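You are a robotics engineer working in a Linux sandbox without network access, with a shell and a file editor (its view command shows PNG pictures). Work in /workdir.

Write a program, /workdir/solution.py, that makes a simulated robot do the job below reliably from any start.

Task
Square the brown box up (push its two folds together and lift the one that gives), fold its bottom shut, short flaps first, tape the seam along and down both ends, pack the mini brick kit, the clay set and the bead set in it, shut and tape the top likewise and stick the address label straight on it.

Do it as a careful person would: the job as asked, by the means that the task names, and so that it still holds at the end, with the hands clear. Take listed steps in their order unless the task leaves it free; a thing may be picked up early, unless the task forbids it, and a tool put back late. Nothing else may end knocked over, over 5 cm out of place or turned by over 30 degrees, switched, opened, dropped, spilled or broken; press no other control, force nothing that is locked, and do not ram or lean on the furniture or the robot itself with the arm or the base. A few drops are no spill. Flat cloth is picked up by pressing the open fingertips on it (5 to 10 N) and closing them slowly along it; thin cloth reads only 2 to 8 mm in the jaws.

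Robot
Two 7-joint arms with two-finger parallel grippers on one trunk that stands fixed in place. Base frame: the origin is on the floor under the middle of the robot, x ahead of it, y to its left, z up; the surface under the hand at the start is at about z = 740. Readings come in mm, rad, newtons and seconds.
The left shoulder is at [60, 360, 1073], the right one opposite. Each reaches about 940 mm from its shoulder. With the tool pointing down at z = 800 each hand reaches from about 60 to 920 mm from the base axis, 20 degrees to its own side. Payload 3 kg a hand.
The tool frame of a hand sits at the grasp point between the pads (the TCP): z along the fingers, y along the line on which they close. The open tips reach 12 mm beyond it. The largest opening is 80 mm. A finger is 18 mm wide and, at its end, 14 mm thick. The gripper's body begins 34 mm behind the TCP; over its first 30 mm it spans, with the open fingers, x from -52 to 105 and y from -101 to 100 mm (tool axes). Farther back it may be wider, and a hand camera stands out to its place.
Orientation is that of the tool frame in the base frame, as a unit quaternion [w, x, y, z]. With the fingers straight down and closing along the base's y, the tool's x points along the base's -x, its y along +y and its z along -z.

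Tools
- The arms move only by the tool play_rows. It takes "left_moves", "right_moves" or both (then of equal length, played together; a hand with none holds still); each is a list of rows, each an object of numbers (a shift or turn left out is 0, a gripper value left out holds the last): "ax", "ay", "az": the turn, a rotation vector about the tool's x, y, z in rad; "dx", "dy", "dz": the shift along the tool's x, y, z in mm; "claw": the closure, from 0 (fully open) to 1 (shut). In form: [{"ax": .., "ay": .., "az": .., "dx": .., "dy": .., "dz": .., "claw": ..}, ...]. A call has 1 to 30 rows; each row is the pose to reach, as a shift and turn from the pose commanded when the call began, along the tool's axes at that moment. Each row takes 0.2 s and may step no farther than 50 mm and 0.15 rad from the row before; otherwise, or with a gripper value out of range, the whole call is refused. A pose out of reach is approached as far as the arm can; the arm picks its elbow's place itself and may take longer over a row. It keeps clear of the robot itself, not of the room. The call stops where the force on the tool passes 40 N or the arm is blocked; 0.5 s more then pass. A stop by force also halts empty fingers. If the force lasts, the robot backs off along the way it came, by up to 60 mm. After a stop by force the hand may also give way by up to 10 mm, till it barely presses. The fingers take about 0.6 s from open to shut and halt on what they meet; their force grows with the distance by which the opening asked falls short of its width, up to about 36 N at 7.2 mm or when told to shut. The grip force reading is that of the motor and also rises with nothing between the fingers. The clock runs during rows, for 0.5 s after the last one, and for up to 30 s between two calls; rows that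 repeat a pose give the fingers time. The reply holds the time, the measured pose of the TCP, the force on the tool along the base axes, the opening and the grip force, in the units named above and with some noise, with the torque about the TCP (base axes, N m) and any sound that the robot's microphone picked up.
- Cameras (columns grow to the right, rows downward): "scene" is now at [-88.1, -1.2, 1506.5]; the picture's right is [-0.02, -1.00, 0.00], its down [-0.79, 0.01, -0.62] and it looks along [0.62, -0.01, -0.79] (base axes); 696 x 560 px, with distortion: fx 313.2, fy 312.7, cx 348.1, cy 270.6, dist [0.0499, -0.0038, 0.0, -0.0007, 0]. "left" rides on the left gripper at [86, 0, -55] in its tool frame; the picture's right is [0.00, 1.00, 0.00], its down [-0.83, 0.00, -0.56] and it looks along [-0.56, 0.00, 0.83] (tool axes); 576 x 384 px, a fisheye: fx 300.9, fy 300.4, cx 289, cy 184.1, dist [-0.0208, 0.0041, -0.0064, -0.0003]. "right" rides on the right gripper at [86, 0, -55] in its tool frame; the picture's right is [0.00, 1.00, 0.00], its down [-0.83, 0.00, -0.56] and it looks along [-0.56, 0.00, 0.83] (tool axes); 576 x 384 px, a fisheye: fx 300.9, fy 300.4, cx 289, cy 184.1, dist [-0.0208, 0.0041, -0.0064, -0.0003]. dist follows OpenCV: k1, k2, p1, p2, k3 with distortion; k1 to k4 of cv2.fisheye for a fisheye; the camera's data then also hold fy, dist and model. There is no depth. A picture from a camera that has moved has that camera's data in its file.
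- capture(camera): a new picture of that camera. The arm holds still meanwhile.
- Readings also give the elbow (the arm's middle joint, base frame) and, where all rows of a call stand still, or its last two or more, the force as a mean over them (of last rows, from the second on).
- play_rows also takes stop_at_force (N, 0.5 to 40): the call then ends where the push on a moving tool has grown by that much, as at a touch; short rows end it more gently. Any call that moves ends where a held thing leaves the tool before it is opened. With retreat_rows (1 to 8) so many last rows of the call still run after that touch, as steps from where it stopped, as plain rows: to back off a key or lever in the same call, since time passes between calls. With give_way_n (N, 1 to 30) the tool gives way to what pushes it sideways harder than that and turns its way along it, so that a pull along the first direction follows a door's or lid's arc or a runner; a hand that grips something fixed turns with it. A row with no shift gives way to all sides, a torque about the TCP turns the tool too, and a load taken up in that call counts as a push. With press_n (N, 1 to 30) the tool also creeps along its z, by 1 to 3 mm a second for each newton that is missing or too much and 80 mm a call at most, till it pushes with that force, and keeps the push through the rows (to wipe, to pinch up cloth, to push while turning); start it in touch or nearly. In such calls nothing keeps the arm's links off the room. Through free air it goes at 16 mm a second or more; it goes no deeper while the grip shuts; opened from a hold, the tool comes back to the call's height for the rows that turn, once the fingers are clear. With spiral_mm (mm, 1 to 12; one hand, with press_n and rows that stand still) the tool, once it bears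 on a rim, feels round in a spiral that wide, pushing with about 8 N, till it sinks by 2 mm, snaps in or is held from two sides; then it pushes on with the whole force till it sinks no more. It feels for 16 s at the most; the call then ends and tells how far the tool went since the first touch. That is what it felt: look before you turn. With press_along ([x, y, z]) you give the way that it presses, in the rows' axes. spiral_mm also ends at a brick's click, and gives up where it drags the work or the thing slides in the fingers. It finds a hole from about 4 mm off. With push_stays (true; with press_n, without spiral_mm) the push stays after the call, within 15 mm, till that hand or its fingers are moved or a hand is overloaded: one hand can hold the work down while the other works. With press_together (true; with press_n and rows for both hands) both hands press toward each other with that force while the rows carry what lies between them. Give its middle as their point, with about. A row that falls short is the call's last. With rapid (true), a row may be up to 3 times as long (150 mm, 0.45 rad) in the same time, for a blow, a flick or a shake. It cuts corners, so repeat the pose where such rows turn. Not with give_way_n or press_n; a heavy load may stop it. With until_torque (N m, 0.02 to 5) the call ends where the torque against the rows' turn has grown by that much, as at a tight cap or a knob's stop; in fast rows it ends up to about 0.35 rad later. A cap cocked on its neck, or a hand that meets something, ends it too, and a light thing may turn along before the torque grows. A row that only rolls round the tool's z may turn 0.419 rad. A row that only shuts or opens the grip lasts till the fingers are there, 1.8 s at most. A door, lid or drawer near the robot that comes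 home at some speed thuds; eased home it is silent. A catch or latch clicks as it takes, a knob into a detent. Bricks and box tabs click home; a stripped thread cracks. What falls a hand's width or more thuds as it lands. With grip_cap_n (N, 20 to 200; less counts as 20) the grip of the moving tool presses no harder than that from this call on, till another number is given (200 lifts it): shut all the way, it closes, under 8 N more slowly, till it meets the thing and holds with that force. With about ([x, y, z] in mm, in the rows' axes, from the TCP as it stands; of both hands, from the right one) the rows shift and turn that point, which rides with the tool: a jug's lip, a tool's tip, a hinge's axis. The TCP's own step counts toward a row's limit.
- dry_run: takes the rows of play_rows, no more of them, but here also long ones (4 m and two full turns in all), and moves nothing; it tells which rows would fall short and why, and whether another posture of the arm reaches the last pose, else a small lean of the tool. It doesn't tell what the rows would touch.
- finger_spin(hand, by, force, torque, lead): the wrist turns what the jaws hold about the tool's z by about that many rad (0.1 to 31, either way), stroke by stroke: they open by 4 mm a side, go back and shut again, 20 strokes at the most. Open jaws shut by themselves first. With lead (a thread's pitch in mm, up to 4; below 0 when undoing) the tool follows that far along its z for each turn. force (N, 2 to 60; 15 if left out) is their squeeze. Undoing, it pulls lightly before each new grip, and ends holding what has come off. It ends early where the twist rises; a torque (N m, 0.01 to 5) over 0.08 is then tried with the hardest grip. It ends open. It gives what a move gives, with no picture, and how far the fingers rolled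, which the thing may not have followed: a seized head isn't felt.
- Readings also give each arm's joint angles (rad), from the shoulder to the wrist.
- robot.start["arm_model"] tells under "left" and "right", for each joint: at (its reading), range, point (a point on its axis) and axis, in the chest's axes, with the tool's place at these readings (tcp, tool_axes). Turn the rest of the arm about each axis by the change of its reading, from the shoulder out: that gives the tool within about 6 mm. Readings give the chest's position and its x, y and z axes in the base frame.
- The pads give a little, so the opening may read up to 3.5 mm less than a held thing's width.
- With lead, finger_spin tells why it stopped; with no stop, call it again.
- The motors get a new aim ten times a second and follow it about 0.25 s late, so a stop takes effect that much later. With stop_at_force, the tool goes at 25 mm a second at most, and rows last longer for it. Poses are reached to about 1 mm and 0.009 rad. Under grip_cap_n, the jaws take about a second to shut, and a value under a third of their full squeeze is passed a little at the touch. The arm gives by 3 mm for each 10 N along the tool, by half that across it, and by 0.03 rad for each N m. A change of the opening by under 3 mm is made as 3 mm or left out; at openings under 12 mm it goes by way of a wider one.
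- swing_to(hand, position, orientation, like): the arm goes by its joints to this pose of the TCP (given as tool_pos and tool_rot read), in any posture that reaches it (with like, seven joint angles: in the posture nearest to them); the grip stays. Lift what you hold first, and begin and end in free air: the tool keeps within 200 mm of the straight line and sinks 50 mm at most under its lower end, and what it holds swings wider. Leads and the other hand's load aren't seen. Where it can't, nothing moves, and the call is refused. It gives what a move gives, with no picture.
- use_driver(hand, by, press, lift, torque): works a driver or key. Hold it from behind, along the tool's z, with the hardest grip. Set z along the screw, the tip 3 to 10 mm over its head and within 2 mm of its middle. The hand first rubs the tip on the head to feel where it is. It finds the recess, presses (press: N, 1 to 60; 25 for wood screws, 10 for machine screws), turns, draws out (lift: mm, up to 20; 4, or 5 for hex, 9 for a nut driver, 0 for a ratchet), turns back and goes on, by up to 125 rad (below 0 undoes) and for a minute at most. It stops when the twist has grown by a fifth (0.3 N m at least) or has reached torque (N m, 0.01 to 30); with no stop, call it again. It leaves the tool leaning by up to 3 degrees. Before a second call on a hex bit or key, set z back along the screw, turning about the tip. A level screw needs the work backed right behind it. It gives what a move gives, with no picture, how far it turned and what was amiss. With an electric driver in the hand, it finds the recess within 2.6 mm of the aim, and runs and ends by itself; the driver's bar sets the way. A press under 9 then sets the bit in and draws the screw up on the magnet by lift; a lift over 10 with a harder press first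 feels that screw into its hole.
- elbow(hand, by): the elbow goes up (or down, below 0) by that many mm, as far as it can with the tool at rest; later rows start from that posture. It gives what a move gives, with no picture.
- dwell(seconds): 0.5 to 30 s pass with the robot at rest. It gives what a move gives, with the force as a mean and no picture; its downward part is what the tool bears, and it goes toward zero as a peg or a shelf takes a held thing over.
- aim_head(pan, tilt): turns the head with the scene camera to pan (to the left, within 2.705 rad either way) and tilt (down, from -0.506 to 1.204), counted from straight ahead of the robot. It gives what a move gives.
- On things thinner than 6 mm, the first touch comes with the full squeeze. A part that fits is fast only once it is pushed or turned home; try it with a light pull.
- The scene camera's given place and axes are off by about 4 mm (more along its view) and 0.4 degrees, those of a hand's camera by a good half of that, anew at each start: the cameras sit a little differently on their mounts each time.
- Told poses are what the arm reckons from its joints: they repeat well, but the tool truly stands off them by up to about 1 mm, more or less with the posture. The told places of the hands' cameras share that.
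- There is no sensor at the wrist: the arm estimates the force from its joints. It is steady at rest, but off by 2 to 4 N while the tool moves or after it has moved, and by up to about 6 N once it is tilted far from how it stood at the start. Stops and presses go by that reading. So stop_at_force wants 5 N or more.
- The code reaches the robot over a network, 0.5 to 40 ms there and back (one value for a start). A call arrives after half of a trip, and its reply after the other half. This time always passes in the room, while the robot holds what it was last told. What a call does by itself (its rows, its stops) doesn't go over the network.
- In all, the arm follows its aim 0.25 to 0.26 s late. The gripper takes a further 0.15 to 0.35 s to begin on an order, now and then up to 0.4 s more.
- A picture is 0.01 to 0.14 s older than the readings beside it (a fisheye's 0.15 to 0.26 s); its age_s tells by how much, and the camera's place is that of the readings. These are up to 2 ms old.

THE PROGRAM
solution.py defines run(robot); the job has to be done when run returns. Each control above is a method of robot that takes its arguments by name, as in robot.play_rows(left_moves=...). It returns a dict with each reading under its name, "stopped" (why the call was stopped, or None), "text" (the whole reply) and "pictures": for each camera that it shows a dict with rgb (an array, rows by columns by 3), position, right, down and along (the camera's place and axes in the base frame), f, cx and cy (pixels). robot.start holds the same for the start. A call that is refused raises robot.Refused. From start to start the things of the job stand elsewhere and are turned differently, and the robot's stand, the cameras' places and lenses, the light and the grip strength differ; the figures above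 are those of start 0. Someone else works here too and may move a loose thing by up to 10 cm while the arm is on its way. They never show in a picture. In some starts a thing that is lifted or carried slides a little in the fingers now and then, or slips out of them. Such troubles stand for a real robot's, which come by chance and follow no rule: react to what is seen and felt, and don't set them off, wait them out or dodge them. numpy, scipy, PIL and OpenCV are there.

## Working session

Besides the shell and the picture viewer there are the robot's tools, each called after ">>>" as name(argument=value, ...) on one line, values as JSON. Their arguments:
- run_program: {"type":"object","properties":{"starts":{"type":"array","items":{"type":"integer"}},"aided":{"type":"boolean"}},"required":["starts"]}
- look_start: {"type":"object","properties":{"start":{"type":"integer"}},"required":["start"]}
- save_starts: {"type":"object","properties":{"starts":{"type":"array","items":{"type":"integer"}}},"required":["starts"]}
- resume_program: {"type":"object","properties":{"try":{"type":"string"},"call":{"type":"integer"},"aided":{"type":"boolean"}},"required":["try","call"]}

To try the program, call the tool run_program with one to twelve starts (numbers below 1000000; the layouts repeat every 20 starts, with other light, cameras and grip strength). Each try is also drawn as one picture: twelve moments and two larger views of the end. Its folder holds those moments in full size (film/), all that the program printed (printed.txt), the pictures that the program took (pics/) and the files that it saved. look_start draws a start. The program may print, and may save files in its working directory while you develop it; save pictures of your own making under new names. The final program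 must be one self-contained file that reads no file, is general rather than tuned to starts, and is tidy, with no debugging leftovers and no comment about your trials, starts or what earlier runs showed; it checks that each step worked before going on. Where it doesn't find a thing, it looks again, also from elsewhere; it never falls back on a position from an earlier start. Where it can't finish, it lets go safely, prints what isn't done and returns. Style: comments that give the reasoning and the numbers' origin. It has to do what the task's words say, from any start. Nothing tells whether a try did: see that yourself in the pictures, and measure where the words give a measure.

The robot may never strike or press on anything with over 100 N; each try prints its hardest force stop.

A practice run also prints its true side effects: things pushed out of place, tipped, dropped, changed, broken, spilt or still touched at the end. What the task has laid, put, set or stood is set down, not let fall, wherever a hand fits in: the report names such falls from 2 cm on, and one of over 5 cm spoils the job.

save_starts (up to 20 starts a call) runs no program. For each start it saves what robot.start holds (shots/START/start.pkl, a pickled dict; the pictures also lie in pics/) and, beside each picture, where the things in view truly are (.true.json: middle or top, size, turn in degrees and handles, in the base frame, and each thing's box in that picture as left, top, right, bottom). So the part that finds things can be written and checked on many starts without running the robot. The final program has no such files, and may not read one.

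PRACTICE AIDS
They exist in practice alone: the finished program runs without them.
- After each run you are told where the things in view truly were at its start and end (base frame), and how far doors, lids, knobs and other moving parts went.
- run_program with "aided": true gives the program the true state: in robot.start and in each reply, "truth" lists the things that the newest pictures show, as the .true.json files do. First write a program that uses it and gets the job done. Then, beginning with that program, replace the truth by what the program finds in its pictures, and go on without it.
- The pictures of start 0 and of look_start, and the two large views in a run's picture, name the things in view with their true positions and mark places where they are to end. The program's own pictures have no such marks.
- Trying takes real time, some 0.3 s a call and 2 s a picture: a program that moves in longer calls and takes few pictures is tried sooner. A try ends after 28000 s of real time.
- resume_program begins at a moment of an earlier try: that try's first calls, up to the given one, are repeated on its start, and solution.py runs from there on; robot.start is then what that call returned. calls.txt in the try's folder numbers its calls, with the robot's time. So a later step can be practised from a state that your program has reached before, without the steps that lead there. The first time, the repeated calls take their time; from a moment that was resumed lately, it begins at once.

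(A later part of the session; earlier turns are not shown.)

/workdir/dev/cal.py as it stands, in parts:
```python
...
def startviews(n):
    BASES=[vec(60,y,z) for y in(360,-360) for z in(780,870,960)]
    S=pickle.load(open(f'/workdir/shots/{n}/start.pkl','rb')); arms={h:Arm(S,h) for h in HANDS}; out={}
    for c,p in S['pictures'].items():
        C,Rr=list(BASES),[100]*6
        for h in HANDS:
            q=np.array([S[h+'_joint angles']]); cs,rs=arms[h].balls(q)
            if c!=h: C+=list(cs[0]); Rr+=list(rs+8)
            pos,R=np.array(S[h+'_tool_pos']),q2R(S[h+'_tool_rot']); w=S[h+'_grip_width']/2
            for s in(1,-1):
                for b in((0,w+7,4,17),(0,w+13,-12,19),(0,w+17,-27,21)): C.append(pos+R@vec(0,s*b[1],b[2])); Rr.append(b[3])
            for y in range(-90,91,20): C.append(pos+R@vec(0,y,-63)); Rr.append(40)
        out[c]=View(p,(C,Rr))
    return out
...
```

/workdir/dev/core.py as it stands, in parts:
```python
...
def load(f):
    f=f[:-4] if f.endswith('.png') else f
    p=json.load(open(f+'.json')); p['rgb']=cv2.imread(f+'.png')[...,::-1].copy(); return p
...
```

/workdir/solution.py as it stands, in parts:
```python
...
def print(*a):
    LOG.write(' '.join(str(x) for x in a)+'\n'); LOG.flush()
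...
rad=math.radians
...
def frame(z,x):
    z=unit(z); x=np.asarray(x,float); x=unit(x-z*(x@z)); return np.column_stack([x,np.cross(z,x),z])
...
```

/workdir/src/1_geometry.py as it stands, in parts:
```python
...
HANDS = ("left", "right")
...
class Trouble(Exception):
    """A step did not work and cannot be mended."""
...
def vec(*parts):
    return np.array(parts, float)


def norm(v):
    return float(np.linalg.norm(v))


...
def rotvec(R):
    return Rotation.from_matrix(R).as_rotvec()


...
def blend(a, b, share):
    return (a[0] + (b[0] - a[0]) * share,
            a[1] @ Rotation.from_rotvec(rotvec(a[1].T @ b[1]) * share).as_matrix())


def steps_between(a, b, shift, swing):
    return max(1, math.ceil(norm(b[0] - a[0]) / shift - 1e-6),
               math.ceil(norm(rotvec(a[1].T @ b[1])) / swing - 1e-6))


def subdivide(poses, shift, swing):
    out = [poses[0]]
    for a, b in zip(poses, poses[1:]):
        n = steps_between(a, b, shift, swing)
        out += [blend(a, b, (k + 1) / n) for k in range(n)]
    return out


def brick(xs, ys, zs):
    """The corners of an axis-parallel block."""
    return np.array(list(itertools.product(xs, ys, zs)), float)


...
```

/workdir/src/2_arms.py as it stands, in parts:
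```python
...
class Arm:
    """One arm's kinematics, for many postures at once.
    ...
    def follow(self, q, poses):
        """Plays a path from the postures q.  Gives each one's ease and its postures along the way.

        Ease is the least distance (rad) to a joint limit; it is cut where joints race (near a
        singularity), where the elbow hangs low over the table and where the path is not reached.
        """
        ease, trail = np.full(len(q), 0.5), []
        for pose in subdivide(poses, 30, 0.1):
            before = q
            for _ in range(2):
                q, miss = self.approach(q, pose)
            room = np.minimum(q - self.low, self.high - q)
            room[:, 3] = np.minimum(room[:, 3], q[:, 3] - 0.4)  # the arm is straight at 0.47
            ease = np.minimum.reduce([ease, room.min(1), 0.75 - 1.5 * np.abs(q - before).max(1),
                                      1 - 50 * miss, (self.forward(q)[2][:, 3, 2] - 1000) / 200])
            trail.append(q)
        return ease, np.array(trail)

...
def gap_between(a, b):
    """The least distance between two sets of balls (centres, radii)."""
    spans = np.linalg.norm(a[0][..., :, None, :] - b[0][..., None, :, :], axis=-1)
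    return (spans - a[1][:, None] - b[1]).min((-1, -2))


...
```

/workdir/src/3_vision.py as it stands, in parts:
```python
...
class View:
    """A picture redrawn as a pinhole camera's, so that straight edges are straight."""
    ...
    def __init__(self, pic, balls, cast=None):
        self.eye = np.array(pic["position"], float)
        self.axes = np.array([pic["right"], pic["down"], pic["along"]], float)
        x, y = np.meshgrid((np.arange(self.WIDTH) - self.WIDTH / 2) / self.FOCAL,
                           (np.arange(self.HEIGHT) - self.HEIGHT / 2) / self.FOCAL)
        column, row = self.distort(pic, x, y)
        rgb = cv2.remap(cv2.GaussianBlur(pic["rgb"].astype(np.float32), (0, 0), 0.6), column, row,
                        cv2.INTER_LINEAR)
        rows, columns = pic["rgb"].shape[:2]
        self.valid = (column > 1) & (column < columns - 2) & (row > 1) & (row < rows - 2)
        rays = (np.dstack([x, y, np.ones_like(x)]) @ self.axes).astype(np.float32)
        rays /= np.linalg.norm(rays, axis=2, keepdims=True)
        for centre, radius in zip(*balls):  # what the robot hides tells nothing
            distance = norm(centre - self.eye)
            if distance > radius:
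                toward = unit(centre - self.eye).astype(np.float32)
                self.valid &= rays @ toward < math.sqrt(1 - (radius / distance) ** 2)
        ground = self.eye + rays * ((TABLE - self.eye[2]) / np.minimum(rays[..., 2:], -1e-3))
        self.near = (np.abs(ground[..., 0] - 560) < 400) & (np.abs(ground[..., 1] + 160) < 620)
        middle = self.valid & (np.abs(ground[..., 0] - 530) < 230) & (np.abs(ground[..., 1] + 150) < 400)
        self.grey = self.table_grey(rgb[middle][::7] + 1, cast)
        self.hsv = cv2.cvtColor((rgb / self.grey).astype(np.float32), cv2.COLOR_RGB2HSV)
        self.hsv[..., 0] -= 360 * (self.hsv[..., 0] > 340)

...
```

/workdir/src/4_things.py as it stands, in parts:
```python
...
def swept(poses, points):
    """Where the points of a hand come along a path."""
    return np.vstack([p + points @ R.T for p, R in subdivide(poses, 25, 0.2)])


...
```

View /workdir/start0/pics/000_scene.png

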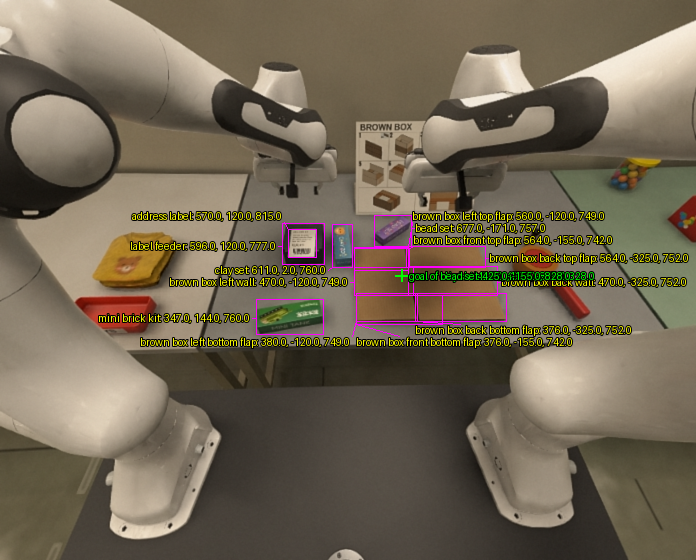

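```bash
cd /workdir; for i in 3 4; do echo "=== e$i"; cat dev/e$i.py; done; for r in 016 017 018; do echo == $r; cut -c1-170 runs/${r}_start7/log.txt | head -60; done
```

```text
=== e3
def run(robot):
    g=Rig(robot); O=V(470,-155,740); U=Y; Vv=X
    B=lambda u,v,w:O+u*U+v*Vv+w*Z
    def lean(d,t):  # fingers down, leaning t deg toward horizontal direction d, camera behind
        return frame(-Z*math.cos(rad(t))+d*math.sin(rad(t)),-d)
    edge=V(-9,0,12)
    at=lambda P,R,pt=edge:(P-R@pt,R)
    RL=lean(-U,0); RR=lean(U,0)
    g.path(left=[at(B(135,0,150),RL)+(.4,)],right=[at(B(-305,0,150),RR)+(.4,)])
    g.path(left=[at(B(135,0,20),RL),at(B(135,0,2),RL),at(B(120,0,2),RL)],right=[at(B(-305,0,20),RR),at(B(-305,0,2),RR),at(B(-290,0,2),RR)],step=12); g.say('near')
    for u in np.arange(-288,-270,1.5):
        g.path(right=[at(B(u,0,2),RR)],step=2); g.say(f'u {u}')
        if g.force('right')[1]<-10: break
    def arc(th,sq=u+290):
        r=170; F=B(-120-r*math.cos(rad(th))+sq,0,3+r*math.sin(rad(th)))
        return at(F-Z*min(12,7+th*.2),RR)
    for a,b in((2.5,5),(5,10),(10,20),(20,40),(40,50)):
        g.path(right=[arc(t) for t in np.linspace(a,b,6)]); g.say(f'th {b}')
        if b==20 and g.T['brown box left wall']['now']<5: return
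    g.cap('scene')
    RL2=lean(-U,35)
    g.path(left=[at(B(122,-15,30),RL2)],step=6); g.say('left up')
    for a,b in((50,70),(70,90)):
        g.path(right=[arc(t,0) for t in np.linspace(a,b,8)]); g.say(f'th {b}')
    g.cap('scene')
    g.path(right=[arc(t,0) for t in np.linspace(90,60,8)]); g.dwell(1); g.say('back')
    g.path(right=[arc(t,0) for t in np.linspace(60,30,8)]); g.dwell(1); g.say('back')
    g.cap('scene')
=== e4
def run(robot):
    g=Rig(robot); g.say('start'); U=Y
    RR=lean(U,0)
    g.go('right',V(468,-286,905),RR,step=5); g.say()
    g.go('right',V(468,-287,884),RR,step=5); g.say()
    for i in range(10):
        g.by('right',V(0,0,-2)); 
        if g.force('right')[2]>10: break
    g.say('palm')
    g.path(left=[(g.cmd['left'][0]+V(0,25,30),g.cmd['left'][1]),(V(430,120,1050),lean(-U,0))]); g.say('left away')
    c=V(*g.T['brown box']['centre']); O=V(468,c[1],740); B=lambda u,v,w:O+u*U+v*X+w*Z
    def arc(th,dr=0):
        F=B(-120-(170+dr)*cosd(th)-2,0,3.5+(170+dr)*sind(th)); ph=min(th-90,48)
        d=min(49/cosd(ph)-11*math.tan(rad(ph)),57-43*math.tan(rad(ph)))
        return at(F,lean(U,-ph),V(-9,0,12-d))
    print(arc(90)[0],g.cmd['right'][0]); dr=g.cmd['right'][0][2]-arc(90)[0][2]
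    for t in range(95,146,5):
        g.path(right=[arc(t,dr)],step=5); g.say(f'th {t}')
        f=np.linalg.norm(g.force('right')); dr+=np.clip((f-12)*.25,-3,3)
        if g.last['stopped']: break
    g.cap('scene')
    g.by('right',V(0,-30,40),step=5); g.say(); g.by('right',V(0,-100,80),step=10); g.dwell(2); g.say('free'); g.cap('scene')
== 016
[1] t=130.8  | l p[ 471    8 1065] F[ 0.2 -0.6  0.6] w80.1 | r p[ 471 -388 1065] F[-0.1 -0.9 -0.9] w80.1
      box [378.0, -171.0, 876.0] -90.0 90 bbf=0 btf=0 bw=91 fbf=0 lbf=98 ltf=1 lw=89 rbf=96 rtf=-0 rw=89
[ 465.5 -173.5  876. ] [0. 1. 0.] [ 0.  0. -1.] [ 1. -0.  0.]
   SHORT left [ 7.2 18.1 74.8] 0.2401678126113856 [0.469, 1.162, 1.105, 0.433, -0.721, 1.923, -1.974]
   SHORT right [ -8.7 -16.2  69.2] 0.024059874260571244 [0.538, -0.848, 0.066, 2.899, -0.18, 0.827, 0.702]
   # 3 ['left hand out of reach, approached as far as the arm can: row 12 (row 12: the arm is stretched; short by 11.0 ']
[4] t=138.1 ready | l p[ 580 -156 1070] F[-1.8 -1.2  0.4] w64.0 | r p[ 350 -189 1064] F[-0.3 -0.1  0.7] w64.0
      box [378.0, -171.0, 876.0] -90.0 90 bbf=0 btf=0 bw=91 fbf=0 ftf=1 lbf=98 ltf=1 lw=89 rbf=96 rtf=-0 rw=89
      q [ 0.47  1.16  1.1   0.44 -0.72  1.92 -1.97] [ 0.54 -0.85  0.07  2.9  -0.18  0.83  0.7 ]
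[5] t=142.2 (10, 57) | l p[ 557 -173  992] F[-1.2 -2.3  0.5] w64.0 | r p[ 374 -174  992] F[ 0.1 -0.4 -0.5] w64.0
      box [388.0, -171.0, 876.0] -91.0 90 bbf=19 btf=3 bw=92 fbf=2 ftf=1 lbf=98 ltf=-1 lw=88 rbf=96 rtf=-0 rw=88
[6] t=143.7 (28, 46) | l p[ 541 -173  982] F[ 5.8 -2.   0.8] w64.0 | r p[ 391 -173  984] F[-7.6 -2.5  6.9] w64.0
      box [392.0, -171.0, 876.0] -90.0 90 bbf=40 btf=4 bw=92 fbf=16 ftf=-0 lbf=98 ltf=-1 lw=88 rbf=96 rtf=-0 rw=88
[7] t=145.4 (42, 25) | l p[ 526 -173  963] F[0.8 2.5 5.4] w64.0 | r p[ 406 -172  966] F[-1.1  0.  11.9] w64.0
      box [391.0, -171.0, 876.0] -90.0 90 bbf=63 btf=4 bw=92 fbf=45 ftf=-0 lbf=98 ltf=-1 lw=88 rbf=96 rtf=-0 rw=88
[8] t=146.7 (46, 8) | l p[ 520 -173  947] F[-1.9  1.2  8.6] w64.0 | r p[ 412 -172  950] F[ 2.2 -0.6 14.6] w64.0
      box [391.0, -171.0, 876.0] -90.0 90 bbf=84 btf=4 bw=92 fbf=69 ftf=-0 lbf=98 ltf=-1 lw=88 rbf=96 rtf=-0 rw=88
[9] t=147.6 (46, 1) | l p[ 519 -173  943] F[-5.1  3.1 17. ] w64.0 | r p[ 413 -172  946] F[ 4.9 -3.7 18.9] w64.0
      box [391.0, -171.0, 876.0] -90.0 90 bbf=90 btf=4 bw=92 fbf=81 ftf=-0 lbf=98 ltf=-1 lw=88 rbf=96 rtf=-0 rw=88
   SHORT left [-22.6   0.9 -40.5] 0.0033852787915171958 [0.517, 1.203, 0.986, 0.436, -0.614, 1.897, -2.204]
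   SHORT right [ 17.9   0.1 -33. ] 0.006914333917423292 [0.503, -0.721, 0.122, 2.92, -0.192, 0.661, 0.74]
   # 11 ['left hand out of reach, approached as far as the arm can: row 12 (row 12: the arm is stretched; short by 9.0 m']
[11] t=150.7 released | l p[ 564 -173 1025] F[-2.2 -2.2  0.7] w64.0 | r p[ 362 -173 1032] F[ 0.7  0.4 -1. ] w64.0
      box [392.0, -172.0, 876.0] -90.0 90 bbf=45 btf=4 bw=92 fbf=39 ftf=0 lbf=98 ltf=-1 lw=88 rbf=96 rtf=1 rw=88
[13] t=155.2  | l p[ 479 -106  986] F[-1.7  0.   3.3] w80.1 | r p[ 419 -481 1049] F[ 0.  -0.2 -0.2] w48.0
      box [391.0, -172.0, 876.0] -90.0 90 bbf=46 btf=4 bw=92 fbf=47 ftf=0 lbf=98 ltf=-1 lw=88 rbf=96 rtf=1 rw=88
[14] t=157.2  | l p[ 480 -106  951] F[-0.2 -2.2 11.9] w79.4 | r p[ 419 -481 1049] F[-0.4 -0.8 -1.1] w48.0
      box [390.0, -172.0, 876.0] -90.0 90 bbf=78 btf=3 bw=92 fbf=79 ftf=1 lbf=98 ltf=-1 lw=88 rbf=96 rtf=1 rw=88
[15] t=157.9  | l p[ 481 -106  948] F[-0.5 -1.7 13.4] w79.4 | r p[ 419 -481 1049] F[-0.4 -0.7 -1.2] w48.0
      box [391.0, -172.0, 876.0] -90.0 90 bbf=80 btf=3 bw=92 fbf=81 ftf=1 lbf=98 ltf=-1 lw=88 rbf=96 rtf=1 rw=88
[16] t=158.6  | l p[ 480 -106  947] F[ 1.  -1.4 13.2] w79.4 | r p[ 419 -481 1049] F[-0.3 -0.4 -0.7] w48.0
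      box [390.0, -172.0, 876.0] -90.0 90 bbf=82 btf=3 bw=92 fbf=83 ftf=1 lbf=98 ltf=-1 lw=88 rbf=96 rtf=1 rw=88
[17] t=159.3  | l p[ 480 -106  946] F[ 0.6 -1.3 13.7] w79.2 | r p[ 419 -481 1049] F[ 0.  -0.4 -0.6] w48.0
      box [391.0, -172.0, 876.0] -90.0 90 bbf=84 btf=3 bw=92 fbf=85 ftf=1 lbf=98 ltf=-1 lw=88 rbf=96 rtf=1 rw=88
[18] t=160.0  | l p[ 480 -106  944] F[ 1.1 -1.3 14.2] w79.2 | r p[ 419 -481 1049] F[ 0.2 -0.4 -0.6] w48.0
      box [391.0, -172.0, 876.0] -90.0 90 bbf=86 btf=3 bw=92 fbf=87 ftf=1 lbf=98 ltf=-1 lw=88 rbf=96 rtf=1 rw=88
[19] t=160.7  | l p[ 480 -106  942] F[ 1.9  0.1 14.9] w79.0 | r p[ 419 -481 1049] F[ 0.2 -0.4 -0.5] w48.0
      box [391.0, -172.0, 876.0] -90.0 90 bbf=88 btf=3 bw=92 fbf=89 ftf=1 lbf=98 ltf=-1 lw=88 rbf=96 rtf=1 rw=88
[20] t=161.4  | l p[ 481 -106  941] F[-0.3 -0.2 16. ] w79.0 | r p[ 419 -481 1049] F[ 0.2 -0.3 -0.7] w48.0
      box [391.0, -172.0, 876.0] -90.0 90 bbf=90 btf=4 bw=92 fbf=90 ftf=1 lbf=98 ltf=-1 lw=88 rbf=96 rtf=1 rw=88
[21] t=162.1  | l p[ 481 -106  941] F[-0.8  1.  20.3] w79.0 | r p[ 419 -480 1049] F[ 0.1 -0.3 -0.6] w48.0
      box [391.0, -172.0, 876.0] -90.0 90 bbf=90 btf=4 bw=92 fbf=90 ftf=1 lbf=98 ltf=-1 lw=88 rbf=96 rtf=1 rw=88
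[22] t=162.8  | l p[ 481 -106  940] F[-1.3  2.3 25.1] w79.0 | r p[ 419 -480 1049] F[ 0.3 -0.6 -0.7] w48.0
      box [391.0, -172.0, 876.0] -90.0 90 bbf=90 btf=4 bw=92 fbf=90 ftf=1 lbf=98 ltf=-1 lw=88 rbf=96 rtf=1 rw=88
[24] t=168.7 at handle | l p[ 481 -106  940] F[-3.   4.2 26.8] w79.2 | r p[ 436 -620  773] F[ 0.2 -0.7  1.4] w48.0
      box [391.0, -172.0, 876.0] -90.0 90 bbf=90 btf=4 bw=92 fbf=90 ftf=0 lbf=98 ltf=-1 lw=88 rbf=96 rtf=1 rw=88
      q [ 0.05  0.56  0.88  1.87 -0.53  0.95 -0.41] [ 0.92 -1.31 -2.08  2.46 -1.85  0.53 -3.05]
[26] t=172.7 lift | l p[ 481 -106  940] F[-2.6  4.2 25.5] w79.2 | r p[ 436 -620  924] F[-0.3 -0.3 -4.1] w22.0
      box [391.0, -172.0, 876.0] -90.0 90 bbf=90 btf=4 bw=92 fbf=90 ftf=0 lbf=98 ltf=-1 lw=88 rbf=96 rtf=1 rw=88
   SHORT right [ -4.6 -19.  -12.5] 0.3379245344892221 [0.744, -0.853, -1.34, 2.639, -2.857, 0.042, -3.639]
   # 28 ['right hand out of reach, approached as far as the arm can: row 19 (row 19: joint 5, 7 at its end (1 is at the ']
[28] t=177.1 poised | l p[ 481 -107  940] F[-1.9  2.4 26.4] w79.2 | r p[ 467 -474 1021] F[-0.5 -1.7 -5.6] w22.0
      box [391.0, -172.0, 876.0] -90.0 90 bbf=90 btf=4 bw=92 fbf=90 ftf=0 lbf=98 ltf=-1 lw=88 rbf=96 rtf=1 rw=88
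      q [ 0.05  0.56  0.88  1.87 -0.53  0.94 -0.41] [ 0.74 -0.85 -1.34  2.64 -2.86  0.04 -3.64]
== 017
      q [ 0.05  0.56  0.88  1.87 -0.53  0.95 -0.41] [-0.73 -0.09  0.04  2.71  1.19  0.43  1.2 ]
[2] t=169.5 at handle | l p[ 481 -106  940] F[-0.9  3.1 24.3] w79.2 | r p[ 437 -621  775] F[-0.8 -1.7 -0.1] w48.0
      box [391.0, -172.0, 876.0] -90.0 90 bbf=90 btf=4 bw=92 fbf=90 ftf=0 lbf=98 ltf=-1 lw=88 rbf=96 rw=88
      q [ 0.05  0.56  0.88  1.87 -0.53  0.94 -0.41] [-0.67  0.41  0.08  2.43  1.8   0.34  0.61]
[4] t=174.6 lift | l p[ 481 -106  940] F[-0.5  3.4 23.9] w79.2 | r p[ 437 -620  975] F[ 0.6 -1.6 -4.9] w22.0
      box [391.0, -172.0, 876.0] -90.0 90 bbf=90 btf=4 bw=92 fbf=90 ftf=0 lbf=98 ltf=-1 lw=88 rbf=96 rw=88
[5] t=179.4 poised | l p[ 481 -106  940] F[-0.7  3.1 24.5] w79.2 | r p[ 472 -468 1023] F[ 0.2 -1.6 -5. ] w22.0
      box [391.0, -172.0, 876.0] -90.0 90 bbf=90 btf=4 bw=92 fbf=90 ftf=0 lbf=98 ltf=-1 lw=88 rbf=96 rw=88
      q [ 0.05  0.56  0.88  1.87 -0.53  0.94 -0.41] [-0.59 -0.47  0.22  2.85  1.98  0.72 -1.72]
-143 F [-0.2 -0.2 -0.6] L [-0.1  2.7 24.6] tq [-0.11 -0.12 -0.2 ] w 22.0 err [-0.2  0.1 -0.3]
-141 F [-1.7 -0.5  0.2] L [-0.1  2.6 24.5] tq [-0.12 -0.16 -0.21] w 22.0 err [-0.5  0.5  0.6]
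-139 F [-0.9 -0.2 -0.2] L [ 0.2  2.3 24. ] tq [-0.12 -0.12 -0.22] w 22.0 err [-0.7 -0.1  0.5]
-137 F [-0.9  0.  -0.1] L [-0.3  2.9 24.8] tq [-0.15 -0.07 -0.19] w 22.0 err [ 0.1 -0.  -0.2]
-135 F [-1.4 -0.2 -0.1] L [-0.4  2.9 24.9] tq [-0.32 -0.08 -0.32] w 22.0 err [-0.2 -0.4 -0. ]
-133 F [-0.2 -3.   0.2] L [-0.2  2.6 24.5] tq [-0.5  -0.08 -0.32] w 22.0 err [-0.7 -1.3  0.9]
   # 14 ['heard: rip']
-131 F [-0.2 -4.6  0.1] L [-0.1  2.9 24.6] tq [-0.74 -0.1  -0.27] w 22.0 err [-1.1 -1.7  0.4]
-129 F [-0.9 -6.4 -0.8] L [-0.2  3.  24.5] tq [-0.95 -0.09 -0.26] w 22.0 err [-0.9 -2.5  0.1]
b -40 F [-0.8 -4.8 -1. ] L [-0.1  3.3 24.8] tq [-0.95 -0.03 -0.35] w 22.0 err [-1.2 -2.1 -0.2]
   # 18 ['heard: rip']
b -25 F [-0.6 -4.7 -1.9] L [ 0.4  2.2 23. ] tq [-1.03 -0.09 -0.39] w 22.0 err [-1.1 -2.3 -0. ]
   # 19 ['heard: rip']
b -10 F [-0.7 -4.5 -0.6] L [-0.1  3.2 24.6] tq [-1.03  0.02 -0.32] w 22.0 err [-0.4 -1.7  0.2]
b 0 F [-1.1 -5.7  0.1] L [-0.5  3.3 25.1] tq [-0.99 -0.09 -0.21] w 22.0 err [-1.2 -1.7 -0. ]
   # 22 ['heard: rip']
corner 30 F [-2.1 -4.1  2.5] L [-0.1  2.8 24.4] tq [-0.81 -0.07 -0.35] w 22.0 err [-0.5 -2.5  0.7]
corner 60 F [-1.  -5.2  3.6] L [-0.3  2.9 24.6] tq [-0.6  -0.12 -0.3 ] w 22.0 err [-0.6 -2.3  1.5]
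corner 90 F [-0.6 -8.1  4.2] L [ 0.2  2.5 24.2] tq [-0.95 -0.14 -0.36] w 22.0 err [-1.2 -2.7  2.6]
a -100 F [ -1.9 -21.4  26.5] L [ 1.9  4.6 23.8] tq [-1.32 -0.27 -0.46] w 23.8 err [-2.5 -8.  10.1]
   # 26 ['heard: rip', 'stopped in row 3 (right hand): the force on the tool passed its limit at 42 N (the readings are from after the']
a -70 F [-1.   0.7 -1.1] L [-1.6  0.1  2.4] tq [-0.25 -0.13 -0.21] w 22.0 err [0. 0. 0.]
   # 27 ['heard: rip']
a -40 F [-1.8 -2.3  8.5] L [-2.4 -0.6  2.3] tq [ 0.77 -0.27 -0.03] w 22.0 err [-1.   0.3  3.1]
      q [ 0.05  0.56  0.87  1.87 -0.53  0.95 -0.41] [-0.34 -0.75  0.55  2.85  2.17  0.37 -1.41]
[28] t=197.0  | l p[ 482 -106  940] F[-2.4 -0.6  2.3] w79.9 | r p[ 472 -324 1092] F[-0.2 -3.5  3.3] w22.0
      box [393.0, -160.0, 876.0] -90.0 90 bbf=90 btf=4 bw=92 fbf=90 ftf=0 lbf=98 ltf=-1 lw=88 rbf=96 rw=88
== 018
   # 1 ['heard: rip']
corner 30 F [ 1.  -1.3  0.6] L [ 0.   2.9 24.4] tq [-0.34 -0.09 -0.18] w 22.0 err [1.1 0.6 1.2]
corner 60 F [ 0.4  0.5 -0.6] L [-0.4  1.3 23.4] tq [-0.15 -0.01 -0.22] w 22.0 err [0.5 1.1 1.2]
corner 90 F [ 0.2  0.4 -0.1] L [-0.6  2.4 24.6] tq [-0.11 -0.08 -0.19] w 22.0 err [0.2 0.4 2.1]
a -110 b 11.0 F [ 0.1  0.3 -0.7] L [ 0.7  3.5 23.5] tq [ 0.02 -0.15 -0.05] w 22.0 err [0.7 0.5 2.5]
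a -80 b 9.0 F [ 1.3 -0.1  1.1] L [ 0.8  3.2 23.8] tq [ 0.03  0.1  -0.08] w 22.0 err [0.5 0.5 3. ]
a -50 b 7.2 F [ 0.8 -1.2  1.2] L [ 0.8  3.8 24. ] tq [-0.01  0.11 -0.1 ] w 22.0 err [0.9 1.3 3.9]
[9] t=202.1  | l p[ 519  100 1040] F[-0.4 -2.  -0.2] w80.1 | r p[ 474 -274 1122] F[-0.3  0.  -4.7] w22.0
      box [389.0, -160.0, 876.0] -90.0 90 bbf=90 bw=92 fbf=90 ftf=1 lbf=98 ltf=-1 lw=88 rbf=96 rw=88
   # 11 ['heard: snap, rip, rip']
a 0 b 5.5 F [-0.8  1.6  1.9] L [-0.1  0.3  0.6] tq [-0.06 -0.09 -0.18] w 22.0 err [-0.5  0.8  6.7]
   # 12 ['heard: rip, rip']
a 50 b 4.0 F [ 0.7 -0.6  8.6] L [ 0.  -0.7  2.2] tq [-0.44  0.21 -0.22] w 22.0 err [ 0.3 -1.   8.2]
   SHORT right [  0.7 -71.   21.6] 0.18907202591517253 [-0.922, -0.85, 1.593, 1.99, 2.845, -0.583, -2.293]
   # 13 ['right hand out of reach, approached as far as the arm can: row 1 (row 1: joint 5, 6 at its end (1 is at the sh']
a 90 b 4.4 F [ 0.2 -0.3  8.5] L [ 0.2 -0.7  2.1] tq [-0.49  0.17 -0.25] w 22.0 err [0. 0. 0.]
   SHORT right [   0.8 -107.2   28.5] 0.2550126655797716 [-0.934, -0.864, 1.613, 1.976, 2.836, -0.588, -2.292]
   # 14 ['right hand out of reach, approached as far as the arm can: row 2 (row 2: joint 5, 6 at its end (1 is at the sh']
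a 118 b 4.9 F [ 0.7 -0.5 13.1] L [ 0.3 -0.3  2.9] tq [-0.83  0.32 -0.25] w 22.0 err [0. 0. 0.]
[15] t=212.0  | l p[558 330 991] F[ 0.3 -0.3  2.9] w80.1 | r p[ 473  -56 1118] F[ 0.7 -2.1  8.1] w22.0
      box [391.0, -160.0, 876.0] -90.0 90 bbf=90 bw=92 fbf=90 ftf=1 lbf=98 ltf=-1 lw=88 rbf=96 rtf=1 rw=88
      q [-0.64 -0.03  0.61  2.33  0.47  0.9  -1.91] [-0.93 -0.86  1.61  1.98  2.84 -0.59 -2.29]
   SHORT right [   0.9 -131.4   40.6] 0.3655087880949706 [-0.937, -0.876, 1.621, 1.97, 2.829, -0.586, -2.292]
   # 16 ['right hand out of reach, approached as far as the arm can: row 2 (row 2: joint 5, 6 at its end (1 is at the sh']
corner 20 F [ 1.1  0.3 14.7] L [ 0.1 -0.4  2. ] tq [-0.93  0.18 -0.21] w 22.0 err [0. 0. 0.]
   SHORT right [   1.4 -133.6   45.2] 0.3805105190286173 [-0.949, -0.876, 1.639, 1.957, 2.822, -0.593, -2.299]
   # 17 ['right hand out of reach, approached as far as the arm can: row 2 (row 2: joint 5, 6 at its end (1 is at the sh']
```

```bash
cd /workdir; sed -n '/def run/,$p' runs/019_start7/solution.py | head -5; for r in 008 009 010; do echo == $r; sed -n '/^def run(robot)/,$p' runs/${r}_start7/solution.py | head -60; done; python3 - <<'E'
import pickle,numpy as np
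np.set_printoptions(suppress=True,precision=0,linewidth=200)
L=pickle.load(open('/workdir/dev/layouts.pkl','rb'))
for n,(t,e) in L.items(): print(n,{k[:4]:(None if v is None else np.round(v).astype(int).tolist()) for k,v in t.items()},int(e[0][0]))
E
```

```text
    def run(L,**kw): return g.path(left=[x['left']+(claw,) for x in L],right=[x['right']+(claw,) for x in L],**kw)
    a0=start*sign; a1=a0+90*sign
    hi=max(g.cmd['left'][0][2],g.cmd['right'][0][2],mid[2]+150)
    run([hands(V(mid[0],mid[1],hi),u,a0,45),hands(mid+Z*30,u,a0,25)]); run([hands(mid,u,a0,6)],step=15); g.dwell(.5)
    f0=(g.force('left')-g.force('right'))@u/2; gap=6
== 008
def run(robot):
    g=Rig(robot); O=V(470,-155,740); U=Y; Vv=X
    B=lambda u,v,w:O+u*U+v*Vv+w*Z
    def lean(d,t):  # fingers down, leaning t deg toward horizontal direction d, camera behind
        return frame(-Z*math.cos(rad(t))+d*math.sin(rad(t)),-d)
    edge=V(-9,0,12)
    at=lambda P,R,pt=edge:(P-R@pt,R)
    RL=lean(-U,0); RR=lean(U,0)
    g.path(left=[at(B(135,0,150),RL)+(.4,)],right=[at(B(-305,0,150),RR)+(.4,)])
    g.path(left=[at(B(135,0,20),RL),at(B(135,0,2),RL),at(B(120,0,2),RL)],right=[at(B(-305,0,20),RR),at(B(-305,0,2),RR),at(B(-290,0,2),RR)],step=12); g.say('near')
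    for u in np.arange(-288,-270,1.5):
        g.path(right=[at(B(u,0,2),RR)],step=2); g.say(f'u {u}')
        if g.force('right')[1]<-10: break
    def arc(th,sq=u+290):
        r=170; F=B(-120-r*math.cos(rad(th))+sq,0,3+r*math.sin(rad(th)))
        return at(F-Z*min(12,7+th*.2),RR)
    for a,b in((2.5,5),(5,10),(10,20),(20,40),(40,50)):
        g.path(right=[arc(t) for t in np.linspace(a,b,6)]); g.say(f'th {b}')
        if b==20 and g.T['brown box left wall']['now']<5: return
    g.cap('scene')
    RL2=lean(-U,35)
    g.path(left=[at(B(122,-15,30),RL2)],step=6); g.say('left up')
    for a,b in((50,70),(70,90)):
        g.path(right=[arc(t,0) for t in np.linspace(a,b,8)]); g.say(f'th {b}')
    g.cap('scene')
    g.path(right=[arc(t,0) for t in np.linspace(90,60,8)]); g.dwell(1); g.say('back')
    g.path(right=[arc(t,0) for t in np.linspace(60,30,8)]); g.dwell(1); g.say('back')
    g.cap('scene')
== 009
def run(robot):
    g=Rig(robot); g.say('start')
    for i in range(14):
        g.by('right',V(0,1.5,-.2)); g.say(); print(g.T['brown box left wall']['centre'],g.T['brown box back wall']['centre'])
        if g.force('right')[1]<-36 or g.last['stopped']: break
    g.cap('right'); g.cap('left')
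== 010
def run(robot):
    g=Rig(robot); g.say('start'); U=Y
    O=V(471,-151,740); B=lambda u,v,w:O+u*U+v*X+w*Z
    RR=lean(U,0)
    def arc(th,sq=0):
        r=170; F=B(-120-r*cosd(th)+sq,0,3+r*sind(th))
        return at(F-Z*12,RR)
    g.path(left=[at(B(121,0,2),lean(-U,0))],right=[arc(20,1)]); g.say()
    g.path(right=[arc(t,1) for t in np.linspace(20,45,8)]); g.say(f'th 45')
    g.path(left=[at(B(121,0,2),lean(-U,20)),at(B(116,-15,25),lean(-U,35))],step=6); g.say('left up')
    g.path(right=[arc(t,0) for t in np.linspace(45,70,8)]); g.say(f'th 70')
    g.path(left=[at(B(122,-15,25),lean(-U,35))],right=[arc(75)],step=6); g.say('left up')
    g.path(right=[arc(t,-1) for t in np.linspace(75,90,8)]); g.say(f'th 90')
    g.cap('scene')
    for t in (80,70,55,40):
        g.path(right=[arc(t,-1)],step=8); g.dwell(1); g.say(f'back {t}')
    g.cap('scene')
    g.dwell(10); g.say('10 s')
0 {'flat': [473, -242, 91], 'bric': [349, 144, 100], 'clay': [614, 4, 4], 'bead': [681, -171, 130], 'addr': [571, 118, 180], 'gun': [482, -591, 11], 'leaf': [783, -259, 1]} 266
1 {'flat': [470, -194, 91], 'bric': [353, 157, 89], 'clay': [461, 233, 102], 'bead': [687, -252, 10], 'addr': [570, 167, 180], 'gun': [480, -549, 11], 'leaf': None} 274
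2 {'flat': [498, -156, 113], 'bric': [385, 266, 102], 'clay': [475, 158, 91], 'bead': [717, -200, 91], 'addr': [570, 280, 177], 'gun': [544, -417, 13], 'leaf': None} 322
3 {'flat': [509, -143, 93], 'bric': None, 'clay': [492, 230, 59], 'bead': [689, -83, 34], 'addr': [637, 150, 180], 'gun': [551, -442, 352], 'leaf': None} 286
4 {'flat': [498, -246, 93], 'bric': [487, 155, 87], 'clay': [591, 254, 79], 'bead': [775, -168, 32], 'addr': [647, 68, 194], 'gun': [678, -546, 14], 'leaf': None} 374
5 {'flat': [605, -291, 100], 'bric': [383, 94, 87], 'clay': [467, 80, 90], 'bead': [771, 13, 0], 'addr': [605, 137, 163], 'gun': [596, -581, 21], 'leaf': None} 322
6 {'flat': [432, -241, 91], 'bric': [345, 30, 2], 'clay': [404, 193, 70], 'bead': [649, -159, 128], 'addr': None, 'gun': None, 'leaf': [722, -258, 0]} 226
7 {'flat': [468, -240, 90], 'bric': [318, 203, 87], 'clay': [427, 197, 110], 'bead': [690, -53, 8], 'addr': [569, 122, 179], 'gun': [480, -589, 11], 'leaf': None} 270
8 {'flat': [502, -209, 111], 'bric': [468, 81, 168], 'clay': [506, 248, 116], 'bead': [759, -34, 79], 'addr': [636, 155, 181], 'gun': [634, -490, 34], 'leaf': [852, -220, 1]} 318
9 {'flat': [457, -156, 69], 'bric': [362, 216, 89], 'clay': [484, 187, 92], 'bead': [705, -91, 90], 'addr': None, 'gun': [501, -484, 360], 'leaf': [791, -133, -6]} 274
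10 {'flat': [522, -225, 105], 'bric': [384, 192, 88], 'clay': [490, 158, 110], 'bead': [741, 2, 87], 'addr': None, 'gun': [527, -538, 1], 'leaf': None} 310
11 {'flat': [407, -141, 97], 'bric': [450, 205, 22], 'clay': [683, -34, 91], 'bead': [674, -275, 84], 'addr': [658, 142, 166], 'gun': [587, -576, -3], 'leaf': None} 266
12 {'flat': [439, -281, 79], 'bric': [351, 79, 106], 'clay': [460, 158, 82], 'bead': [661, -345, 148], 'addr': [643, 75, 210], 'gun': [499, -617, 33], 'leaf': [789, -325, 1]} 266
13 {'flat': [470, -142, 91], 'bric': [433, 253, 27], 'clay': [682, -29, 62], 'bead': [689, -221, 66], 'addr': [570, 220, 179], 'gun': [481, -493, 11], 'leaf': [778, -157, 0]} 270
14 {'flat': [589, -93, 116], 'bric': None, 'clay': [456, 194, 22], 'bead': [732, 138, 175], 'addr': [694, 252, 183], 'gun': [596, -439, 20], 'leaf': None} 322
15 {'flat': [419, -145, 90], 'bric': [310, 227, 74], 'clay': [406, 248, 94], 'bead': [647, -65, 80], 'addr': None, 'gun': [266, -559, 192], 'leaf': [733, -163, 3]} 218
16 {'flat': [442, -128, 85], 'bric': [442, 240, 88], 'clay': [545, 192, 78], 'bead': [653, -248, 126], 'addr': None, 'gun': [542, -506, 19], 'leaf': [808, -108, -4]} 266
17 {'flat': [497, -176, 77], 'bric': [379, 167, 92], 'clay': [489, 137, 101], 'bead': [701, -313, 115], 'addr': None, 'gun': [610, -534, 6], 'leaf': [829, -294, -4]} 318
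18 {'flat': [400, -316, 94], 'bric': [314, 157, 93], 'clay': [412, 228, 109], 'bead': [644, -91, 178], 'addr': None, 'gun': [463, -606, 26], 'leaf': [750, -146, -5]} 214
19 {'flat': [501, -207, 69], 'bric': [382, 144, 87], 'clay': [513, 139, 64], 'bead': [776, -134, 101], 'addr': [706, 154, 180], 'gun': [582, -543, 14], 'leaf': None} 322
```

```bash
cd /workdir; python3 - <<'E'
import re
s=open('src/1_geometry.py').read()
old=s[s.index('def steps_between'):s.index('def brick')]
new='''def subdivide(paths, shift, swing):
    """Cuts the hands' paths into the same number of steps of at most `shift` mm and `swing` rad."""
    out = {hand: [path[0]] for hand, path in paths.items()}
    for ends in zip(*(zip(path, path[1:]) for path in paths.values())):
        n = max(1, math.ceil(max(max(norm(b[0] - a[0]) / shift, norm(rotvec(a[1].T @ b[1])) / swing)
                                 for a, b in ends) - 1e-6))
        for hand, (a, b) in zip(paths, ends):
            out[hand] += [blend(a, b, (k + 1) / n) for k in range(n)]
    return out


def raised(pose, height):
    return vec(pose[0][0], pose[0][1], max(pose[0][2], height)), pose[1]


def shifted(pose, shift):
    return pose[0] + shift, pose[1]


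'''
s=s.replace(old,new); open('src/1_geometry.py','w').write(s)
s=open('src/2_arms.py').read()
s=s.replace("for pose in subdivide(poses, 30, 0.1):","for pose in poses:").replace("Plays a path from the postures q.  Gives","Plays a path of short steps from the postures q.  Gives")
open('src/2_arms.py','w').write(s)
s=open('src/4_things.py').read()
s=s.replace("for p, R in subdivide(poses, 25, 0.2)])",'for p, R in subdivide({"hand": poses}, 25, 0.2)["hand"]])')
open('src/4_things.py','w').write(s)
E
cat > src/6_rig.py <<'E'
# ---------------------------------------------------------------------------------- the robot
class Stopped(Trouble):
    """The robot ended a move early."""


class Rig:
    """The robot, commanded in poses of the base frame."""

    TRAVEL = 1130  # hands cross the table and change posture this high, 110 mm over the standing box

    def __init__(self, robot):
        self.robot, self.reply = robot, robot.start
        self.arms = {hand: Arm(robot.start, hand) for hand in HANDS}
        self.aim = {hand: self.pose(hand) for hand in HANDS}
        self.casts = {}   # each camera's picture of the table's grey
        self.sounds = ""

    def call(self, control, **arguments):
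        self.reply = getattr(self.robot, control)(**arguments)
        self.sounds += "".join(line for line in self.reply["text"].splitlines() if line.startswith("heard"))
        return self.reply

    def pose(self, hand):
        w, x, y, z = self.reply[hand + "_tool_rot"]
        return np.array(self.reply[hand + "_tool_pos"]), Rotation.from_quat([x, y, z, w]).as_matrix()

    def joints(self, hand):
        return np.array([self.reply[hand + "_joint angles"]])

    def force(self, hand):
        return np.array(self.reply[hand + "_ft_force"])

    def opening(self, hand):
        return self.reply[hand + "_grip_width"]

    def move(self, paths, pace=45, claw=None):
        """Plays {hand: [pose, ...]} at no more than `pace` mm a row (0.2 s)."""
        rows = subdivide({hand: [self.aim[hand], *path] for hand, path in paths.items()}, pace, 0.14)
        for first in range(1, max(map(len, rows.values())), 30):
            moves = {}
            for hand in rows:
                origin, axes = self.aim[hand]
                moves[hand + "_moves"] = [
                    dict(zip(("dx", "dy", "dz", "ax", "ay", "az", "claw"),
                             map(float, [*axes.T @ (p - origin), *rotvec(axes.T @ R), *[claw] * (claw is not None)])))
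                    for p, R in rows[hand][first:first + 30]]
                self.aim[hand] = rows[hand][first:first + 30][-1]
            reply = self.call("play_rows", **moves)
            if reply["stopped"] or "out of reach" in reply["text"]:
                for hand in HANDS if reply["stopped"] else rows:
                    self.aim[hand] = self.pose(hand)
                raise Stopped(reply["stopped"] or "a pose was out of reach")

    def go(self, poses, pace=45, claw=None):
        self.move({hand: [pose] for hand, pose in poses.items()}, pace, claw)

    def grip(self, hand, claw):
        self.move({hand: [self.aim[hand]] * 2}, claw=claw)

    def feel(self, poses, push, goal, depths):
        """Goes to poses(depth), depth by depth, till push() has grown by `goal`.  Gives that depth, or None."""
        before = push()
        for depth in depths:
            self.go(poses(depth))
            if push() - before >= goal:
                return depth
        return None

    # ------------------------------------------------------------------------------ postures
    def choices(self, paths, fresh=False):
        """Ways to play the paths, the best first: (ease, {hand: the posture to swing to beforehand, or None}).

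        Each path is entered from above.  With `fresh`, the arms' present postures are left out.
        """
        lead = {hand: [self.aim[hand], raised(self.aim[hand], self.TRAVEL), raised(path[0], self.TRAVEL)]
                for hand, path in paths.items()}
        steps = subdivide({hand: [lead[hand][-1], *path] for hand, path in paths.items()}, 40, 0.14)
        options = {}
        for hand, arm in self.arms.items():
            if hand not in paths:
                options[hand] = [(0.5, None, None if fresh else arm.balls(self.joints(hand)))]
                continue
            starts = arm.postures(steps[hand][0], 48)
            if not fresh:
                before, trail = arm.follow(self.joints(hand), subdivide({hand: lead[hand]}, 40, 0.14)[hand])
                starts = np.vstack([trail[-1], starts])
            ease, trail = arm.follow(starts, steps[hand])
            if not fresh:  # a swing takes time and is less foreseeable, so it has to be clearly better
                ease[0] = min(ease[0], before[0])
                ease[1:] -= np.clip(ease[1:], 0, 0.5) * (0.5 + 0.02 * np.abs(starts[1:] - starts[0]).sum(1))
            options[hand] = [(ease[k], None if k == 0 and not fresh else starts[k], arm.balls(trail[::2, k]))
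                             for k in np.argsort(-ease)[:8]] or [(-1, None, None)]
        ways = []
        for left, right in itertools.product(options["left"], options["right"]):
            gap = 100 if left[2] is None or right[2] is None else gap_between(left[2], right[2]).min()
            ways.append((min(left[0], right[0], (gap - 10) / 150), {"left": left[1], "right": right[1]}))
        return sorted(ways, key=lambda way: -way[0])

    def swing(self, hand, pose, posture):
        x, y, z, w = map(float, Rotation.from_matrix(pose[1]).as_quat())
        reply = self.call("swing_to", hand=hand, position=pose[0].tolist(), orientation=[w, x, y, z],
                          like=posture.tolist())
        self.aim[hand] = self.pose(hand) if reply["stopped"] else pose
        if reply["stopped"]:
            raise Stopped(reply["stopped"])

    def enter(self, paths, claw=None):
        """Brings the hands over the starts of their paths, in postures from which these can be played."""
        above = {hand: raised(path[0], self.TRAVEL) for hand, path in paths.items()}
        if any(self.aim[hand][0][2] < self.TRAVEL - 1 for hand in paths):
            self.go({hand: raised(self.aim[hand], self.TRAVEL) for hand in paths})
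        refused = []
        for _ in range(6):
            ways = [way for way in self.choices(paths)
                    if not any(q is not None and np.abs(q - bad).max() < 0.3 for q in way[1].values() for bad in refused)]
            if not ways or ways[0][0] < -0.1:
                break
            postures = ways[0][1]
            plain = {hand: pose for hand, pose in above.items() if postures[hand] is None}
            try:
                if plain:
                    self.go(plain)
                for hand in above.keys() - plain.keys():
                    self.swing(hand, above[hand], postures[hand])
                return self.go(above, claw=claw)
            except self.robot.Refused:
                refused.append(postures[hand])
        raise Trouble("the arms find no posture for the next step")

    # ------------------------------------------------------------------------------ cameras
    def look(self, *cameras):
        """New views.  The robot's own parts are masked out of them."""
        views = []
        for camera in cameras:
            picture = self.call("capture", camera=camera)["pictures"][camera]
            balls = [(vec(60, y, z), 100) for y in (360, -360) for z in (780, 870, 960)]
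            for hand, arm in self.arms.items():
                if hand != camera:
                    centres, radii = arm.balls(self.joints(hand))
                    balls += zip(centres[0], radii + 8)
                (tcp, R), half = self.pose(hand), self.opening(hand) / 2
                balls += [(tcp + R @ (0, side * (half + y), z), radius) for side in (1, -1)
                          for y, z, radius in ((7, 4, 17), (13, -12, 19), (17, -27, 21))]
                balls += [(tcp + R @ (0, y, -63), 40) for y in range(-90, 91, 20)]
            views.append(View(picture, balls, self.casts.get(camera)))
            self.casts.setdefault(camera, views[-1].grey)
        return views


E
sed -i 's/for centre, radius in zip(\*balls):/for centre, radius in balls:/' src/3_vision.py
sed -i 's/out\[c\]=View(p,(C,Rr))/out[c]=View(p,list(zip(C,Rr)))/' dev/cal.py
cat > dev/survey.py <<'E'
import pickle
def run(robot):
    g=Rig(robot); g.call('aim_head',pan=-0.25,tilt=0.95)
    g.enter({h:[HOME[h]] for h in HANDS})
    out=[]
    for c in ('scene','left','right'):
        g.look(c); out.append({k:v for k,v in g.reply.items()})
    pickle.dump((robot.start['arm_model'],out),open('survey.pkl','wb'))
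E
cat src/[1-6]_*.py dev/survey.py > solution.py; python3 -c "exec(open('solution.py').read())"
```

```text
(no output)
```

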